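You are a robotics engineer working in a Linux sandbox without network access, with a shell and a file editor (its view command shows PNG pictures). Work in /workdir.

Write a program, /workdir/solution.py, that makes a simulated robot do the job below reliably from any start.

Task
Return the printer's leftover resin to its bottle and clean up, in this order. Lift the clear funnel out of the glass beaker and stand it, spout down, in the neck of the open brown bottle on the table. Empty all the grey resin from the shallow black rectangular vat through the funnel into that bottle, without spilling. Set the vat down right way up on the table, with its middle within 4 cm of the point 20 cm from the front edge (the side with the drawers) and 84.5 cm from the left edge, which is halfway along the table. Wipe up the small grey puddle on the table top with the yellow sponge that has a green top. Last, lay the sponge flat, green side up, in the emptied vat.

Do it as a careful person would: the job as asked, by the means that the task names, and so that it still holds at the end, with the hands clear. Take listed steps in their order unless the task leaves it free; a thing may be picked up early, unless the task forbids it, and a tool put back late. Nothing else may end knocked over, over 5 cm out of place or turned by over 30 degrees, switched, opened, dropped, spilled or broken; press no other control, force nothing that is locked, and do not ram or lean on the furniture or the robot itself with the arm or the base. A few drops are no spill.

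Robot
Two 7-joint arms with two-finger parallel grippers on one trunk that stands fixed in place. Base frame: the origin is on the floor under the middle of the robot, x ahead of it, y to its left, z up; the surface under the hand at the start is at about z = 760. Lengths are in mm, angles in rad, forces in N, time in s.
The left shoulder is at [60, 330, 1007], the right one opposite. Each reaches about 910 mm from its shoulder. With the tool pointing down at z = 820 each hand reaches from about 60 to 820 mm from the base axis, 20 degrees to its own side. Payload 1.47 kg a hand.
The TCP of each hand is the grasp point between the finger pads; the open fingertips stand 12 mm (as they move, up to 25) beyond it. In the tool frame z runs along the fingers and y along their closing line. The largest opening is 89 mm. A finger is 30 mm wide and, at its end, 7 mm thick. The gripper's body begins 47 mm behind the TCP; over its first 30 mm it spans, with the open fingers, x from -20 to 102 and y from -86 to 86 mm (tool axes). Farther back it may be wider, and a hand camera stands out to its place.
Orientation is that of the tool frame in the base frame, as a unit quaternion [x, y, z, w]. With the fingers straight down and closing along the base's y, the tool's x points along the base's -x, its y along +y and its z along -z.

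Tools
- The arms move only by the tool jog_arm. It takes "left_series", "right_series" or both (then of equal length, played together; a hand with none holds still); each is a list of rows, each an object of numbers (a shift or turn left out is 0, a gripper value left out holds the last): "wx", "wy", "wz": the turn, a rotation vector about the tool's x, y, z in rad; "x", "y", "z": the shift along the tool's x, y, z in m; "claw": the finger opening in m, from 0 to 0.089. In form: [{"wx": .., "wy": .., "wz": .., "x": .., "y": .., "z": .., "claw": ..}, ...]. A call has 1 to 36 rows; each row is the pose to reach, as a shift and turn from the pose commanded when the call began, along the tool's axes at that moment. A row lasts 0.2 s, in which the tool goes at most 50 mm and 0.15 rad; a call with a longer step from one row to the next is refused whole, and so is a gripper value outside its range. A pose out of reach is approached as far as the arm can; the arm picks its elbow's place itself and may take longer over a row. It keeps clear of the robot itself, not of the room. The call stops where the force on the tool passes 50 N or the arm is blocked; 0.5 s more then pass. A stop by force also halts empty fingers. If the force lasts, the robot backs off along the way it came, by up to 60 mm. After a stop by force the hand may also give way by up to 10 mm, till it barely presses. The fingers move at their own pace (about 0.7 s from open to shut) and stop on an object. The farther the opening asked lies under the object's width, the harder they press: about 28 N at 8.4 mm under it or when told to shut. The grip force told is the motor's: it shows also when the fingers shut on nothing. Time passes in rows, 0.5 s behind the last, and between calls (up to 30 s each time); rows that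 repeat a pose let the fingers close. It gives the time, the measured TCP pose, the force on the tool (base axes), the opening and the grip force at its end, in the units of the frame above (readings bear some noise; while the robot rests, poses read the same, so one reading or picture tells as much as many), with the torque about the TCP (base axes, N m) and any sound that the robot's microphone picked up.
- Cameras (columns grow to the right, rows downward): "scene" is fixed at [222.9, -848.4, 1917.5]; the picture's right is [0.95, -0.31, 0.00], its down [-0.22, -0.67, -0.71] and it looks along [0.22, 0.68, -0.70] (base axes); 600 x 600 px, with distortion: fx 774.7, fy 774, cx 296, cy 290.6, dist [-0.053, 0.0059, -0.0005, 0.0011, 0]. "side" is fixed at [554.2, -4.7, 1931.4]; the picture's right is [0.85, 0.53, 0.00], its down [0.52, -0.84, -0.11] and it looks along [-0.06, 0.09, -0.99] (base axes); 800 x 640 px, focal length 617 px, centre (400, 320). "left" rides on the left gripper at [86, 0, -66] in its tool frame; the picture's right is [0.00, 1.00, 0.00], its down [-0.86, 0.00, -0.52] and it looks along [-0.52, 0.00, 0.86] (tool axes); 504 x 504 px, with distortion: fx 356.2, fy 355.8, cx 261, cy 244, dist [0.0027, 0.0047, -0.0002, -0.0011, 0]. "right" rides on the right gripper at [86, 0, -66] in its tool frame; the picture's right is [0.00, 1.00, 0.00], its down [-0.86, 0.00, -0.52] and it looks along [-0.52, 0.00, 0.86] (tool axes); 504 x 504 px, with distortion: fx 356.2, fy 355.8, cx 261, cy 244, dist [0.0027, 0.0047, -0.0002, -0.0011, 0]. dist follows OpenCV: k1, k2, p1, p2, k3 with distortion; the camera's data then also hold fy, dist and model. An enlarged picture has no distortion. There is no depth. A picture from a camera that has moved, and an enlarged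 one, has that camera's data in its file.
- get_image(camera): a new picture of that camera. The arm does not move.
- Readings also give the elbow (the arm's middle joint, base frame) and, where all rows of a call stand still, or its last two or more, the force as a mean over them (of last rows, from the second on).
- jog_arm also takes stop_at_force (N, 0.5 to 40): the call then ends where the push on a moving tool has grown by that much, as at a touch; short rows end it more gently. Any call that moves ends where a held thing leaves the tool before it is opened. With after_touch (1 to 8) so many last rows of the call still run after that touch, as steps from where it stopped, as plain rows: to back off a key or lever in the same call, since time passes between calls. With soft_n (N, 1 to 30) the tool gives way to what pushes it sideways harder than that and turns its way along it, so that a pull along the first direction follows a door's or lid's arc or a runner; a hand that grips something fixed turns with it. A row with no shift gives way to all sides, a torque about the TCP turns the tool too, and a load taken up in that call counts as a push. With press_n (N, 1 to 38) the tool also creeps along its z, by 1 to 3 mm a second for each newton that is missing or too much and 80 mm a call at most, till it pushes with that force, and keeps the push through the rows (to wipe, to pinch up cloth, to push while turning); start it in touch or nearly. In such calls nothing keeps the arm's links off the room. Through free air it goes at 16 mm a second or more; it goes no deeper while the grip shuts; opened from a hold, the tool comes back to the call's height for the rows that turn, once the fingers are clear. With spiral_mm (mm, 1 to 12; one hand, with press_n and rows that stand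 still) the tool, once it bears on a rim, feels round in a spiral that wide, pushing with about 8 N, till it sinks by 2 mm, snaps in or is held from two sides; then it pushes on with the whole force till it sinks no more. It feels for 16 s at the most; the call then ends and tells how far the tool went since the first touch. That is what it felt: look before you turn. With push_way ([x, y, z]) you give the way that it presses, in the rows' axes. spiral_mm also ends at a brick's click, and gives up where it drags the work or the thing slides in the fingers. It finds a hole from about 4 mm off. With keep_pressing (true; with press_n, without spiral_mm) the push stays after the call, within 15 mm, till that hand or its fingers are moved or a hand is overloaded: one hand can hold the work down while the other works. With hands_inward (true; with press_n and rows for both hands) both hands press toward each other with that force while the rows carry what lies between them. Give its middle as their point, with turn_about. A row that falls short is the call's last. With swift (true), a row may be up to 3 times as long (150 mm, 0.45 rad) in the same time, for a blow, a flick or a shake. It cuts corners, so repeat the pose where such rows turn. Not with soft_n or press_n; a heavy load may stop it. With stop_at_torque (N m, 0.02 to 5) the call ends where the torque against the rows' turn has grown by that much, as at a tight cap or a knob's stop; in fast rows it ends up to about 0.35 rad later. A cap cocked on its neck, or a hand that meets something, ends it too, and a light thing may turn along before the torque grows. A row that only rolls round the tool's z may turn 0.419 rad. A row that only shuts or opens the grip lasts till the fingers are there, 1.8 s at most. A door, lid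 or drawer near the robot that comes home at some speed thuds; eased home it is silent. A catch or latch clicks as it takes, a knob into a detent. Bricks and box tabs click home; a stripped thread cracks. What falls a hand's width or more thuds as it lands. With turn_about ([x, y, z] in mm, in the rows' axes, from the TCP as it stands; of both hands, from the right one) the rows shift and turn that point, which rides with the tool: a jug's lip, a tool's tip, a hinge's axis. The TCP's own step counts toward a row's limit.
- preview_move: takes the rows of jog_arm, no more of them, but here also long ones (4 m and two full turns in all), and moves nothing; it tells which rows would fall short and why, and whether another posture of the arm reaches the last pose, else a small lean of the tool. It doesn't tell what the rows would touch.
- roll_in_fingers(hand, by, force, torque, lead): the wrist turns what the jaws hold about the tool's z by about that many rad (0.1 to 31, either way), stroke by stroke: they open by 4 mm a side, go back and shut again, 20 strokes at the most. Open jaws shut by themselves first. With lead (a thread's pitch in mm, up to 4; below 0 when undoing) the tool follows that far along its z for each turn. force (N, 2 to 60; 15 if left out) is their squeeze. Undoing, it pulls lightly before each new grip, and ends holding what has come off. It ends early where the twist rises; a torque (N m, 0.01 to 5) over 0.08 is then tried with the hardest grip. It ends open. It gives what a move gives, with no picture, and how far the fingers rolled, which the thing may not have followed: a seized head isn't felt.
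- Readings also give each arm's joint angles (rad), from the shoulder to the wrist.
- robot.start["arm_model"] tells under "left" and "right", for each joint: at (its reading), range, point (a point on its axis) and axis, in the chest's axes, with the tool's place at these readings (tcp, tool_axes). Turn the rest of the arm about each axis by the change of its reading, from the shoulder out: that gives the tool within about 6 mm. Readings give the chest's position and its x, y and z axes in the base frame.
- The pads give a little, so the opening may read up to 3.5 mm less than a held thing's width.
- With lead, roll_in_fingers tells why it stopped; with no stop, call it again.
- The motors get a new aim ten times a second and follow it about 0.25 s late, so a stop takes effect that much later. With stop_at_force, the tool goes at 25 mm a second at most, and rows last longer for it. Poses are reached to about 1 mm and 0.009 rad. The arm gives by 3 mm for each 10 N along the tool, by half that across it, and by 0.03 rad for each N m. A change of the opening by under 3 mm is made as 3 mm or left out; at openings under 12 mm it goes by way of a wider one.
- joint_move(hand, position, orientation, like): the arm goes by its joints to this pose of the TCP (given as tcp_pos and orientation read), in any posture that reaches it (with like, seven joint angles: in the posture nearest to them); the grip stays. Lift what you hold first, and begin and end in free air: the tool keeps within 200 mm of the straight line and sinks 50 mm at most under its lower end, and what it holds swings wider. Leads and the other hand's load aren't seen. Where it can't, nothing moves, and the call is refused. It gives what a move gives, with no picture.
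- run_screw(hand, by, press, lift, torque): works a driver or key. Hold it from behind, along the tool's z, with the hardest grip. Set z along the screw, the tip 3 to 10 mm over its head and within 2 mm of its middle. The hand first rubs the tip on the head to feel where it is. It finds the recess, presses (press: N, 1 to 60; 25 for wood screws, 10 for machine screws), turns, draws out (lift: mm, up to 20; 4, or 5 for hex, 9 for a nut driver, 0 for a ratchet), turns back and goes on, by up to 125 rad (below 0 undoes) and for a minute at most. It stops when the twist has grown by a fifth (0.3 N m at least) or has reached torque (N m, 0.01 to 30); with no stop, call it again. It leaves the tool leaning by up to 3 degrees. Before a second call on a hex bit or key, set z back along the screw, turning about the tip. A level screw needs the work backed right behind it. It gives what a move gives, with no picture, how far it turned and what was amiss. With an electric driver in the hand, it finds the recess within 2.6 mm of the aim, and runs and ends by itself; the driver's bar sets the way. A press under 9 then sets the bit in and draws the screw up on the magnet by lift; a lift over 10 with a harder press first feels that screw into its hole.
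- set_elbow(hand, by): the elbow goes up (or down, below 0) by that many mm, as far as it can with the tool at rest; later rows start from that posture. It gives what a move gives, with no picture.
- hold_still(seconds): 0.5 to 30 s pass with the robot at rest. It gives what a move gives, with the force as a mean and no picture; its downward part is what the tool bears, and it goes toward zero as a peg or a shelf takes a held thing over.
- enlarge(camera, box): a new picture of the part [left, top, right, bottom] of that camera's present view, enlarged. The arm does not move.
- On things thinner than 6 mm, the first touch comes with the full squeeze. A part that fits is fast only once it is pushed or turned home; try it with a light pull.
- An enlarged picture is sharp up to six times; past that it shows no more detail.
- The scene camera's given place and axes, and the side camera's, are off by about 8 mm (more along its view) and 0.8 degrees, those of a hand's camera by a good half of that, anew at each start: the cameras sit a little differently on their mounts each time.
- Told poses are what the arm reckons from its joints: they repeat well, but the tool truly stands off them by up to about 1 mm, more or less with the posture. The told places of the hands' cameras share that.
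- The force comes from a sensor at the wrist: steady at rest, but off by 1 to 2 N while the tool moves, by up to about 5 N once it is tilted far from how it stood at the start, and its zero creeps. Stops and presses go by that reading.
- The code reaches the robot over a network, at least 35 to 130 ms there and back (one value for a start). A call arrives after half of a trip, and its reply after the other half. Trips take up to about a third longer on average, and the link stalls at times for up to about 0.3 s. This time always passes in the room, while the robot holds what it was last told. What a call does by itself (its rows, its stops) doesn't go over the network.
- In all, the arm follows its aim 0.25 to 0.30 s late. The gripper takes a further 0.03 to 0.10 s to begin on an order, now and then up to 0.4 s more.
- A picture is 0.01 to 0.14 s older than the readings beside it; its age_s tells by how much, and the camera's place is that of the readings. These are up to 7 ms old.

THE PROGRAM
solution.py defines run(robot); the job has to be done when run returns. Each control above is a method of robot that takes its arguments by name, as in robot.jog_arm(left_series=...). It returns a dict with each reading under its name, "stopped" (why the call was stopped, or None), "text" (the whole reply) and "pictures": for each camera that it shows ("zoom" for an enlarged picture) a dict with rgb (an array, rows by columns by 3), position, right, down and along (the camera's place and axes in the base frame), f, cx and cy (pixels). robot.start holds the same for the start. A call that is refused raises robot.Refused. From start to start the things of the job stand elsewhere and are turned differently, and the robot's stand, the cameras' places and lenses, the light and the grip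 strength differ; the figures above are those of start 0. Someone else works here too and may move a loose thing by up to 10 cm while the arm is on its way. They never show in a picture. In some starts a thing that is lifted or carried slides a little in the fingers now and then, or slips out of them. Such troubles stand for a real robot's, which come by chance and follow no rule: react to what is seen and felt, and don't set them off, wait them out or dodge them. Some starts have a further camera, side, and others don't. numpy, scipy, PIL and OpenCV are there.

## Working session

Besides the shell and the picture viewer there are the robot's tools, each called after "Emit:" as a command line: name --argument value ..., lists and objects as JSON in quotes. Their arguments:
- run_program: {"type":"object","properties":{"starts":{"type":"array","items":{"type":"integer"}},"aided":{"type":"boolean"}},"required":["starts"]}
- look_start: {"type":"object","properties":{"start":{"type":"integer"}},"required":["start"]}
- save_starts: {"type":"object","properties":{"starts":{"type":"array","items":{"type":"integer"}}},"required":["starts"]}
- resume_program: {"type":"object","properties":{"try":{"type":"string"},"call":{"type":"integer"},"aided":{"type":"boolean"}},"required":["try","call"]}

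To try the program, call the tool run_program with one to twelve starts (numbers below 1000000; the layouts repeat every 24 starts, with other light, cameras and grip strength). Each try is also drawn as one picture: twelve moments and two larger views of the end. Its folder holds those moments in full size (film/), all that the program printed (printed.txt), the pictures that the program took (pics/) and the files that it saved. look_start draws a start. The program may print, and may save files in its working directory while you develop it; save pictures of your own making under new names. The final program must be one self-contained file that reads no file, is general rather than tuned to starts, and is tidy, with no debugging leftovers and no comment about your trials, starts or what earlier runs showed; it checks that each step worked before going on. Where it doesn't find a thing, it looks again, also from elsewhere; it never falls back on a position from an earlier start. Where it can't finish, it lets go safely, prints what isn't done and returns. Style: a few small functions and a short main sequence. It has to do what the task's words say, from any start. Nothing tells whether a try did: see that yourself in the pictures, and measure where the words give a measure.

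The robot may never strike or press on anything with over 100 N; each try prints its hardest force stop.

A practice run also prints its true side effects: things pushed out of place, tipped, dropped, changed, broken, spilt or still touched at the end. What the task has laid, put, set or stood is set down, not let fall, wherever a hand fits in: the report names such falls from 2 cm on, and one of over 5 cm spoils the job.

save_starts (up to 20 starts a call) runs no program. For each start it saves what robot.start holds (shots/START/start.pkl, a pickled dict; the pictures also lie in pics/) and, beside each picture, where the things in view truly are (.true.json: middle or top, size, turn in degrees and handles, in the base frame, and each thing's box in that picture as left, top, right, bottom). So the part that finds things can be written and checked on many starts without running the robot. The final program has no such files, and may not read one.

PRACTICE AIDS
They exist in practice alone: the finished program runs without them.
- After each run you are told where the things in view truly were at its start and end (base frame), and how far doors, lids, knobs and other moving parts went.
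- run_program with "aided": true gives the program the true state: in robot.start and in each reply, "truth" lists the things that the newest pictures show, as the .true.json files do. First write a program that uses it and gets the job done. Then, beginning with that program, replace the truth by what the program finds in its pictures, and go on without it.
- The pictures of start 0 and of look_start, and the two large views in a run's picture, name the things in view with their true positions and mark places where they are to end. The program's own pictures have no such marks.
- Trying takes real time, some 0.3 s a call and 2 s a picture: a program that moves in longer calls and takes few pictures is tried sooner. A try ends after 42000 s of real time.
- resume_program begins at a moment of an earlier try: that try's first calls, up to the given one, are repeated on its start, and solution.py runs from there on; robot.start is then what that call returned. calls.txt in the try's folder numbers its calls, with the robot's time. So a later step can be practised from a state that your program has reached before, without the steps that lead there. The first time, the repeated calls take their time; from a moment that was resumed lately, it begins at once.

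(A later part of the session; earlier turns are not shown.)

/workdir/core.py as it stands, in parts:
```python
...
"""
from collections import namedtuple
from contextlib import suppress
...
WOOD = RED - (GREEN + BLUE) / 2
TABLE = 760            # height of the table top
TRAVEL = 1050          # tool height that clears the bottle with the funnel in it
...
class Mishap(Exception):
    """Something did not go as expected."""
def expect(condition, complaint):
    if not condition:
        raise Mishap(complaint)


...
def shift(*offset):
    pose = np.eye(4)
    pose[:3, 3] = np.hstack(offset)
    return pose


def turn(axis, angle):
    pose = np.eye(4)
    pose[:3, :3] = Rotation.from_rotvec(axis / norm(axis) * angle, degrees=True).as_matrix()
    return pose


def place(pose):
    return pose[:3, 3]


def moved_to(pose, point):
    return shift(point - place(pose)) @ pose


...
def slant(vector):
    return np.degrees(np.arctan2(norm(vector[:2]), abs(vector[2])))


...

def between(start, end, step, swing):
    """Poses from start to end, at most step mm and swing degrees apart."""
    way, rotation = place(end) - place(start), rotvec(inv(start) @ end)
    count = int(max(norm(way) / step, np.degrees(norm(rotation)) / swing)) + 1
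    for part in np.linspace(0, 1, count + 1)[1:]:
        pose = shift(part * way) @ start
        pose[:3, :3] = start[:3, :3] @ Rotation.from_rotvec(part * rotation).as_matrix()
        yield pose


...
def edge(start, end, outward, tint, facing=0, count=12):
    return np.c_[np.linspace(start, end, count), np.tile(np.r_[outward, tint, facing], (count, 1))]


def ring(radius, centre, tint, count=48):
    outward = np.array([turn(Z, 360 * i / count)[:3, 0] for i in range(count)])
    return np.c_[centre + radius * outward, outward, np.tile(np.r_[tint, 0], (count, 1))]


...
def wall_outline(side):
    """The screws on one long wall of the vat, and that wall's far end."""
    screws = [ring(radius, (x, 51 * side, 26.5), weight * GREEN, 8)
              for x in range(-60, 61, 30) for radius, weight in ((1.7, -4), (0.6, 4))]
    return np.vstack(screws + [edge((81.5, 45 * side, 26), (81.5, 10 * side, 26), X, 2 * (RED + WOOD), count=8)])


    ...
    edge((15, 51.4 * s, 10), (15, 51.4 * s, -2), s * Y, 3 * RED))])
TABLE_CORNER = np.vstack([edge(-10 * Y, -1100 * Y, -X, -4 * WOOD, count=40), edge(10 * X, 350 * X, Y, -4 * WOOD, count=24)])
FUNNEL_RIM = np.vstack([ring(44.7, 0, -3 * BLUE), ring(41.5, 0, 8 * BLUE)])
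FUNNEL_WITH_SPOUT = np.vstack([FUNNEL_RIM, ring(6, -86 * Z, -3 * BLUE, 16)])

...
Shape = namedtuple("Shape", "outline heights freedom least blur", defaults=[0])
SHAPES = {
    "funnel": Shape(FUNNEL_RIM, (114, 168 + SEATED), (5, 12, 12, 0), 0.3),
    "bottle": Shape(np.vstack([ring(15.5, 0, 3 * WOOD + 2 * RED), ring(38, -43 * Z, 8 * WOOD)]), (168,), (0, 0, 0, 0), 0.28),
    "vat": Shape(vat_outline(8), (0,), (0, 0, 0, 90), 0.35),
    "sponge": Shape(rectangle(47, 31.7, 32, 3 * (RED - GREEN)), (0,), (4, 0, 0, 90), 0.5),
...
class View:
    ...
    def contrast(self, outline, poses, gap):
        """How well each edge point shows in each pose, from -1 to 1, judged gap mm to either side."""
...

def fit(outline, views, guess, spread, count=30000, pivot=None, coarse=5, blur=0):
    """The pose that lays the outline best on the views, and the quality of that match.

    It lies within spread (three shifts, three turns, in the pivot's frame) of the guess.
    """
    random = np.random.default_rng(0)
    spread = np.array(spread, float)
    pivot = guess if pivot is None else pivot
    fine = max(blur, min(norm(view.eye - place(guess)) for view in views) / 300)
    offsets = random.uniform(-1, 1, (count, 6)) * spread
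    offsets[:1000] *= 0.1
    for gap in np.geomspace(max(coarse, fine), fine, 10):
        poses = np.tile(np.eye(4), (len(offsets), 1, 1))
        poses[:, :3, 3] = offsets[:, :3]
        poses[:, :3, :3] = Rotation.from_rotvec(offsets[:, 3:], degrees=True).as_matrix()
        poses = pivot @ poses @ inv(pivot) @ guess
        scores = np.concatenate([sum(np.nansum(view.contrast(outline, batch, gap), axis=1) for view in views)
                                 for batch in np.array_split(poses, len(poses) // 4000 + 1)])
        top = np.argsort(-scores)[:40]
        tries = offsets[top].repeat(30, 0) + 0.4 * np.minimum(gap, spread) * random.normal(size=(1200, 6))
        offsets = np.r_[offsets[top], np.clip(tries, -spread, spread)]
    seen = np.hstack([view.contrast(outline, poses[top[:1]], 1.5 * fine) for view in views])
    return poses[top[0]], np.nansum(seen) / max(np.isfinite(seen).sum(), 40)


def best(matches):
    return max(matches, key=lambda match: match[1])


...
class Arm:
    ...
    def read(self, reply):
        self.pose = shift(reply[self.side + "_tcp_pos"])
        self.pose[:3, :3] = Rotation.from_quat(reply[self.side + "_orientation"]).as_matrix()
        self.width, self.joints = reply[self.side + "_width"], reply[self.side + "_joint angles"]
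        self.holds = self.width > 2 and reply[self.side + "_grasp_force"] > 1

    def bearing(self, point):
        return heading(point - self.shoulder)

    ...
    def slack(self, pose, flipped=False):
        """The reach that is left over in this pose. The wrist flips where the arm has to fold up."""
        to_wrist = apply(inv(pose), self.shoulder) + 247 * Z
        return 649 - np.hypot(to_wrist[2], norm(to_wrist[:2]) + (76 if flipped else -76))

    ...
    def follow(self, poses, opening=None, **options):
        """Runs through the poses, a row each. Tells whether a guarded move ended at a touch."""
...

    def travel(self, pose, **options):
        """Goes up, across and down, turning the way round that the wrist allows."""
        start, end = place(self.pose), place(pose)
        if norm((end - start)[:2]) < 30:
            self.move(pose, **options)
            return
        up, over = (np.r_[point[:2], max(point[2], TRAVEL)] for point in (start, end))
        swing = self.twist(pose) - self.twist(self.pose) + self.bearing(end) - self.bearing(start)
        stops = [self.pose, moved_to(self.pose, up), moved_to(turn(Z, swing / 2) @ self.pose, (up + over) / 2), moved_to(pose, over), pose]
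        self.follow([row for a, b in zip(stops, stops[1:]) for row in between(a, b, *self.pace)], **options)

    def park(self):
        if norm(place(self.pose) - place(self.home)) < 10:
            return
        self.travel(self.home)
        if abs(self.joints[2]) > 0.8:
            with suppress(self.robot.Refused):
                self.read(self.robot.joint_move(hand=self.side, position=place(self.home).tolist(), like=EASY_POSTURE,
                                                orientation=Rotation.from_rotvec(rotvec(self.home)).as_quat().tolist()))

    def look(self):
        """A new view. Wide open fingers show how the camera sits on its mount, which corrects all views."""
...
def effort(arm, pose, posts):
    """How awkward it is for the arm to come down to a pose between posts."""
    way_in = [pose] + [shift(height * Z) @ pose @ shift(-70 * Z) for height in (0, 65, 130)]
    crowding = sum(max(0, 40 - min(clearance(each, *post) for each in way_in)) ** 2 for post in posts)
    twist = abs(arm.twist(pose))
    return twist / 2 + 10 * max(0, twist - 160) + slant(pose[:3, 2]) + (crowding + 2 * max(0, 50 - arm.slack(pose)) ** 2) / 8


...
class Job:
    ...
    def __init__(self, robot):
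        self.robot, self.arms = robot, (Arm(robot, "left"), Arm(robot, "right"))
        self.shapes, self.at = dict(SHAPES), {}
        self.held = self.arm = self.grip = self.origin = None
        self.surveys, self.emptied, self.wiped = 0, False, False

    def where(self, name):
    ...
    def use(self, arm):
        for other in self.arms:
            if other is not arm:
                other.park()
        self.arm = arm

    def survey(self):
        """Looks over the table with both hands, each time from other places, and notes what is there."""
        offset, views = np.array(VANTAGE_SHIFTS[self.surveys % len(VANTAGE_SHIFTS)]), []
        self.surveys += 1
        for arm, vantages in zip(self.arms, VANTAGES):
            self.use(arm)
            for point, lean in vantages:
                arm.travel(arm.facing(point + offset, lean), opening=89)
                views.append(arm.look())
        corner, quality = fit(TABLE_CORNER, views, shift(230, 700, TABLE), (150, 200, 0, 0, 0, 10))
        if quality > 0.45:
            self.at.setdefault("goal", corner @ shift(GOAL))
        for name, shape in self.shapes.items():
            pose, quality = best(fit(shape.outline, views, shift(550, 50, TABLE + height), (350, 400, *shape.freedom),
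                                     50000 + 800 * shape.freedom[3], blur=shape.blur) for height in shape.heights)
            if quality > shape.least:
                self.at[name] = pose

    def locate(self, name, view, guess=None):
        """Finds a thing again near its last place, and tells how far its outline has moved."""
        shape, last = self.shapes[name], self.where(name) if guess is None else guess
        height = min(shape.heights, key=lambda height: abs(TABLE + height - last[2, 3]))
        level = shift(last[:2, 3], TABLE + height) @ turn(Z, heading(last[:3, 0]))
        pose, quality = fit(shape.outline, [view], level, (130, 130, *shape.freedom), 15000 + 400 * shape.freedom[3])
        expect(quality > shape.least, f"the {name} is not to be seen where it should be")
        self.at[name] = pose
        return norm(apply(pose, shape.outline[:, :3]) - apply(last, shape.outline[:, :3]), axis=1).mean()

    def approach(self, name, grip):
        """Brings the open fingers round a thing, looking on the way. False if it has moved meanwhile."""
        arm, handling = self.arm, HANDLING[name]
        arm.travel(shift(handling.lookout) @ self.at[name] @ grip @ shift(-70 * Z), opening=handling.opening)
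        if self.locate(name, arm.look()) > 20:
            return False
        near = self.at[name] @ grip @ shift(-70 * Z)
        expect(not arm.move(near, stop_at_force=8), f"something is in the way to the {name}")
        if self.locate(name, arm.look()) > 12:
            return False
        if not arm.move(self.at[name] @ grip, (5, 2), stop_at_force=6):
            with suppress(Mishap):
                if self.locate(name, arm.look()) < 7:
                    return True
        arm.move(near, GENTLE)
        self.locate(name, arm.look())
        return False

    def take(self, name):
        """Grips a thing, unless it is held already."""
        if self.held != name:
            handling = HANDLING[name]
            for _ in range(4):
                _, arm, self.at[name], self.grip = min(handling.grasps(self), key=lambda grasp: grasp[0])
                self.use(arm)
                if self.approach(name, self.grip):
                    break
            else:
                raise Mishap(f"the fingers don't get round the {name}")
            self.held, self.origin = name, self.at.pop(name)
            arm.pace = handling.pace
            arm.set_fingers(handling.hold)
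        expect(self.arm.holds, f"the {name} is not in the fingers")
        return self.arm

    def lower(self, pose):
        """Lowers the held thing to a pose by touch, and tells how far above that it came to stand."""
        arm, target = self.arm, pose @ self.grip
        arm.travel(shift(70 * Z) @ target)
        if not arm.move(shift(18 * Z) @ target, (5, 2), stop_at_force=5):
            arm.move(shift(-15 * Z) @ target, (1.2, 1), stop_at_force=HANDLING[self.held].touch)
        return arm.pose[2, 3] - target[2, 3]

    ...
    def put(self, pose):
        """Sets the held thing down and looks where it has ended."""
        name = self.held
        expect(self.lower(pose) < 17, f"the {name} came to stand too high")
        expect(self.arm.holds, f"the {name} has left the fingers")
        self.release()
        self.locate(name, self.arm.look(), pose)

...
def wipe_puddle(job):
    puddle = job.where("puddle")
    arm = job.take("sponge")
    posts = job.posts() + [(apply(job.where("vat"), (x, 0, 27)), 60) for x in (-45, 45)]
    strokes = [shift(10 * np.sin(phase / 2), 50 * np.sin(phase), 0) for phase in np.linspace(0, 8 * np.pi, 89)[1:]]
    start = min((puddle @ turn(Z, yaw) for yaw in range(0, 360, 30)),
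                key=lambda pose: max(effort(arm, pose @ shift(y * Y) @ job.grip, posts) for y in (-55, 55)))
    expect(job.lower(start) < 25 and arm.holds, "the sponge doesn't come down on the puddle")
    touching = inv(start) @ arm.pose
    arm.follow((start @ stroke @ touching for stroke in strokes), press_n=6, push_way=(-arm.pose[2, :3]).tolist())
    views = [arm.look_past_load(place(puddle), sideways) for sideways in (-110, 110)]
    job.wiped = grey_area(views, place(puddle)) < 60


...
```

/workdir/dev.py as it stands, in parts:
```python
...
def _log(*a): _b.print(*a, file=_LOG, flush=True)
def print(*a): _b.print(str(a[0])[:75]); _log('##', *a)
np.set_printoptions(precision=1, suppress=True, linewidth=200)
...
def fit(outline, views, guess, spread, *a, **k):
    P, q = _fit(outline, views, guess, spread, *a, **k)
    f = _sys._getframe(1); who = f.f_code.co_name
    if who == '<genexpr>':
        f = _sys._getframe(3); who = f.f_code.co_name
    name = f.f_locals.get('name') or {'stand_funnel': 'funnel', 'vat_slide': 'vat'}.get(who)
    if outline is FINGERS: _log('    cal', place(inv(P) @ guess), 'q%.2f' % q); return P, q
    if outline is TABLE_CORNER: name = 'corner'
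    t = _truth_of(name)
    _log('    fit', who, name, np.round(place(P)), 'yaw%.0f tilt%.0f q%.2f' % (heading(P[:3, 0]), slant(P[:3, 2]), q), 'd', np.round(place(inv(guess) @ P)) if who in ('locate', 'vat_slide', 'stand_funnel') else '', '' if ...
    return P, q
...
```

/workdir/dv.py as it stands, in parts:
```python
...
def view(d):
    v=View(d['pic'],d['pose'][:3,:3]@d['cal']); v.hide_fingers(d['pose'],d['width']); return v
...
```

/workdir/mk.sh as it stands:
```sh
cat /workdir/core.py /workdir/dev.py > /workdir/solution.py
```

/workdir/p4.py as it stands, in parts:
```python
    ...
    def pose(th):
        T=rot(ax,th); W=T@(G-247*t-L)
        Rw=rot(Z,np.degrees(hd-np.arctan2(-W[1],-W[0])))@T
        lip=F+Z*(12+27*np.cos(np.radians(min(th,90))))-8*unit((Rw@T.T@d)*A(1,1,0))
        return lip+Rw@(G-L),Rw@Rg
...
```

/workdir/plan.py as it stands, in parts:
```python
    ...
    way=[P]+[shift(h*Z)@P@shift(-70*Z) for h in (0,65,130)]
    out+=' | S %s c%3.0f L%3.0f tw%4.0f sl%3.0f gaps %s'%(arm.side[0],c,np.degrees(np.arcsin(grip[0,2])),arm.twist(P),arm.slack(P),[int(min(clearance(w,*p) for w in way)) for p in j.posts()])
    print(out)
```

```bash
cd /workdir && python - <<'E'
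s=open('core.py').read()
def rep(a,b):
    global s
    assert s.count(a)==1,(s.count(a),a)
    s=s.replace(a,b)
rep("from collections import namedtuple","from collections import Counter, namedtuple")
rep('''def ring(radius, centre, tint, count=48):
    outward = np.array([turn(Z, 360 * i / count)[:3, 0] for i in range(count)])
    return np.c_[centre + radius * outward, outward, np.tile(np.r_[tint, 0], (count, 1))]''',
'''def ring(radius, centre, tint, facing=0, count=48):
    outward = np.array([turn(Z, 360 * i / count)[:3, 0] for i in range(count)])
    return np.c_[centre + radius * outward, outward, np.tile(np.r_[tint, facing], (count, 1))]''')
rep("weight * GREEN, 8)","weight * GREEN, count=8)")
rep("-3 * BLUE, 16)])","""-3 * BLUE, count=16)])
BOTTLE = np.vstack([ring(radius, z * Z, 6 * RED - BLUE, facing) for radius, z, facing in ((15.5, 0, 0), (38, -43, -1), (38, -167, 1))])""")
rep("TABLE_CORNER = np.vstack([edge(-10 * Y, -1100 * Y, -X, -4 * WOOD, count=40), edge(10 * X, 350 * X, Y, -4 * WOOD, count=24)])",
    "TABLE_EDGES = edge(-10 * Y, -1100 * Y, -X, -4 * WOOD, count=80), edge(10 * X, 350 * X, Y, -4 * WOOD, count=48)")
rep("(5, 12, 12, 0), 0.3)","(5, 12, 12, 0), 0.5)")
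rep('''Shape(np.vstack([ring(15.5, 0, 3 * WOOD + 2 * RED), ring(38, -43 * Z, 8 * WOOD)]), (168,), (0, 0, 0, 0), 0.28)''','Shape(BOTTLE, (168,), (0, 0, 0, 0), 0.48)')
rep("(0, 0, 0, 90), 0.35)","(0, 0, 0, 90), 0.42)")
rep('''def fit(outline''','''def match_quality(outline, views, pose, gap):
    """How well the outline shows, from -1 to 1, in the view that shows it best."""
    seen = [view.contrast(outline, pose[None], gap) for view in views]
    return max(np.nansum(each) / max(np.isfinite(each).sum(), 40) for each in seen)


def fit(outline''')
rep('''[sum(np.nansum(view.contrast(outline, batch, gap), axis=1) for view in views)''','''[sum(np.nansum(view.contrast(outline, batch, gap) - 0.25, axis=1).clip(0) for view in views)''')
rep('''    seen = np.hstack([view.contrast(outline, poses[top[:1]], 1.5 * fine) for view in views])
    return poses[top[0]], np.nansum(seen) / max(np.isfinite(seen).sum(), 40)
''','''    return poses[top[0]], match_quality(outline, views, poses[top[0]], 1.5 * fine)
''')
rep('''        corner, quality = fit(TABLE_CORNER, views, shift(230, 700, TABLE), (150, 200, 0, 0, 0, 10))
        if quality > 0.45:
''','''        corner, _ = fit(np.vstack(TABLE_EDGES), views, shift(230, 700, TABLE), (150, 200, 0, 0, 0, 10))
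        if min(match_quality(each, views, corner, 5) for each in TABLE_EDGES) > 0.4:
''')
rep("50000 + 800 * shape.freedom[3]","40000 + 800 * shape.freedom[3]")
a=s.index("    def travel("); b=s.index("    def park(")
s=s[:a]+'''    def overhead(self, pose):
        """The pose raised to the travel height, and drawn in as far as the reach demands."""
        outward = turn(Z, self.bearing(place(pose)))[:3, 0]
        return shift(min(0, self.slack(raised(pose)) - 15) * outward) @ raised(pose)

    def travel(self, pose, **options):
        """Goes up, across and down, turning the way round that the wrist allows."""
        stops = [self.pose, pose]
        if norm((place(pose) - place(self.pose))[:2]) > 30:
            up, over = self.overhead(self.pose), self.overhead(pose)
            swing = self.twist(over) - self.twist(up) + self.bearing(place(over)) - self.bearing(place(up))
            stops[1:1] = up, self.overhead(moved_to(turn(Z, swing / 2) @ up, (place(up) + place(over)) / 2)), over
        self.follow([row for start, end in zip(stops, stops[1:]) for row in between(start, end, *self.pace)], **options)

'''+s[b:]
rep('''def between(''','''def raised(pose):
    return shift(max(0, TRAVEL - pose[2, 3]) * Z) @ pose


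def between(''')
rep('''    twist = abs(arm.twist(pose))
    return twist / 2 + 10 * max(0, twist - 160) + slant(pose[:3, 2]) + (crowding + 2 * max(0, 50 - arm.slack(pose)) ** 2) / 8
''','''    stretch = max(0, 45 - min(arm.slack(pose), arm.slack(raised(pose)) + 15))
    twist = abs(arm.twist(pose))
    return twist / 2 + 10 * max(0, twist - 160) + slant(pose[:3, 2]) + crowding / 8 + stretch ** 2 / 4
''')
rep('''        self.surveys, self.emptied, self.wiped = 0, False, False
''','''        self.surveys, self.failed_grasps = 0, Counter()
        self.emptied = self.wiped = False
''')
rep("def locate(self, name, view, guess=None):","def locate(self, name, view, guess=None, strictness=1):")
rep("expect(quality > shape.least, f","expect(quality > strictness * shape.least, f")
rep("if self.locate(name, arm.look()) < 7:","if self.locate(name, arm.look(), strictness=0.6) < 7:")
rep('''                _, arm, self.at[name], self.grip = min(handling.grasps(self), key=lambda grasp: grasp[0])
                self.use(arm)
                if self.approach(name, self.grip):
                    break
            else:
                raise Mishap(f"the fingers don't get round the {name}")
''','''                index, (_, arm, self.at[name], self.grip) = min(
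                    enumerate(handling.grasps(self)), key=lambda grasp: grasp[1][0] + 30 * self.failed_grasps[name, grasp[0]])
                self.failed_grasps[name, index] += 1
                self.use(arm)
                if self.approach(name, self.grip):
                    break
            else:
                raise Mishap(f"the fingers don't get round the {name}")
            self.failed_grasps.clear()
''')
rep('''        expect(self.lower(pose) < 17, f"the {name} came to stand too high")
        expect(self.arm.holds, f"the {name} has left the fingers")
''','''        height = self.lower(pose)
        expect(self.arm.holds, f"the {name} has left the fingers")
        expect(-12 < height < 17, f"the {name} doesn't come to stand where it should")
''')
rep("for sideways in (-110, 110)","for sideways in (-145, 145)")
open('core.py','w').write(s)
d=open('dev.py').read()
d=d.replace("if outline is TABLE_CORNER: name = 'corner'","if len(outline) == 128: name = 'corner'; _log('    edges', [round(float(match_quality(e, views, P, 5)), 2) for e in TABLE_EDGES])")
d=d.replace("def print(*a): _b.print(str(a[0])[:75]); _log('##', *a)","""_SAID = Counter()
def print(*a):
    _SAID[a[0]] += 1; _log('##', *a)
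    if _SAID[a[0]] <= 3: _b.print(str(a[0])[:75])
    if _SAID[a[0]] >= 6: raise SystemExit""")
open('dev.py','w').write(d)
E
sh mk.sh; python -c "import solution"; rm -f log.txt; sed -i 's/S %s c%3.0f L%3.0f tw%4.0f sl%3.0f gaps/S %s c%3.0f L%3.0f tw%4.0f sl%3.0f up%3.0f gaps/; s/arm.twist(P),arm.slack(P),\[int/arm.twist(P),arm.slack(P),arm.slack(raised(P)),[int/' plan.py; python plan.py | sed 's/| G.*| S/| S/'
```

```text
 0 F l 122 | V l c 32 L30 sd 1 tw  4 sl 87/122 p 104/ -48 | S r c  1 L  0 tw  -2 sl125 up 52 gaps [224, 50]
 1 F l 132 | V r c 60 L40 sd 1 tw-40 sl237/267 p  66/ -85 | S r c 58 L 45 tw  26 sl 54 up 33 gaps [52, 83]
 2 F l 122 | V l c 41 L30 sd-1 tw-21 sl200/231 p 187/  36 | S l c166 L 45 tw  19 sl407 up362 gaps [103, 16]
 3 F l 122 | V l c 66 L30 sd 1 tw 73 sl134/132 p 215/  66 | S l c222 L 45 tw  19 sl454 up400 gaps [117, 8]
 4 F l 122 | V l c 62 L30 sd 1 tw 64 sl109/114 p 155/   4 | S r c135 L 45 tw  32 sl145 up118 gaps [138, 23]
 5 F l 122 | V l c 47 L30 sd-1 tw-34 sl133/158 p 133/ -18 | S l c 31 L 20 tw  21 sl438 up321 gaps [188, 55]
 6 F l 122 | V l c 62 L30 sd 1 tw 64 sl152/157 p 195/  45 | S r c 31 L 20 tw  21 sl147 up 87 gaps [191, 58]
 7 F l 122 | V l c 73 L30 sd-1 tw-86 sl 86/ 76 p 214/  64 | S l c 22 L  0 tw -45 sl224 up136 gaps [78, 135]
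 8 F l 122 | V l c 47 L30 sd 1 tw 34 sl154/179 p 189/  39 | S r c 14 L  0 tw  28 sl118 up 45 gaps [184, 44]
 9 F l 122 | V l c 47 L30 sd-1 tw-33 sl172/197 p 113/ -39 | S l c 31 L 20 tw -23 sl456 up332 gaps [231, 49]
10 F l 122 | V l c 36 L30 sd-1 tw-12 sl106/140 p 104/ -48 | S l c167 L 45 tw  23 sl342 up304 gaps [117, 16]
11 F l 122 | V l c 57 L30 sd-1 tw-54 sl138/150 p 167/  16 | S l c 22 L  0 tw -44 sl411 up276 gaps [208, 104]
12 F l 122 | V l c 40 L30 sd 1 tw 21 sl141/173 p 117/ -34 | S r c 39 L 35 tw   2 sl117 up 82 gaps [222, 35]
13 F r 182 | V l c104 L50 sd 1 tw 45 sl146/178 p  42/-106 | S l c 16 L  0 tw  -3 sl357 up239 gaps [329, 29]
14 F l 122 | V l c 87 L40 sd 1 tw 80 sl 68/ 62 p 139/ -13 | S l c157 L 20 tw -67 sl162 up 94 gaps [13, 27]
15 F l 122 | V l c 49 L30 sd-1 tw-38 sl152/175 p 248/ 100 | S r c  9 L  0 tw  19 sl146 up 70 gaps [118, 72]
16 F l 122 | V l c 39 L30 sd-1 tw-19 sl158/191 p 240/  91 | S r c  2 L  0 tw   4 sl106 up 34 gaps [132, 54]
17 F l 122 | V l c 51 L30 sd 1 tw 41 sl166/187 p 160/   9 | S r c213 L-20 tw 140 sl 92 up 36 gaps [36, 14]
18 F l 122 | V l c 60 L30 sd 1 tw 60 sl109/117 p 210/  60 | S l c  8 L  0 tw  17 sl465 up308 gaps [170, 40]
19 F l 122 | V l c 58 L40 sd-1 tw-36 sl 87/121 p 123/ -29 | S l c170 L 45 tw  28 sl316 up278 gaps [117, 16]
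20 F l 122 | V l c 41 L30 sd-1 tw-23 sl189/219 p 166/  15 | S l c171 L 45 tw  31 sl355 up310 gaps [82, 16]
21 F l 122 | V l c 46 L30 sd-1 tw-33 sl168/194 p 214/  64 | S l c170 L 45 tw  28 sl423 up369 gaps [102, 16]
22 F l 122 | V l c 60 L30 sd 1 tw 59 sl189/197 p 203/  53 | S l c 35 L 20 tw  30 sl515 up362 gaps [207, 61]
23 F l 122 | V l c 60 L30 sd 1 tw 60 sl155/162 p 159/   8 | S l c258 L 35 tw  11 sl314 up260 gaps [17, 9]
```

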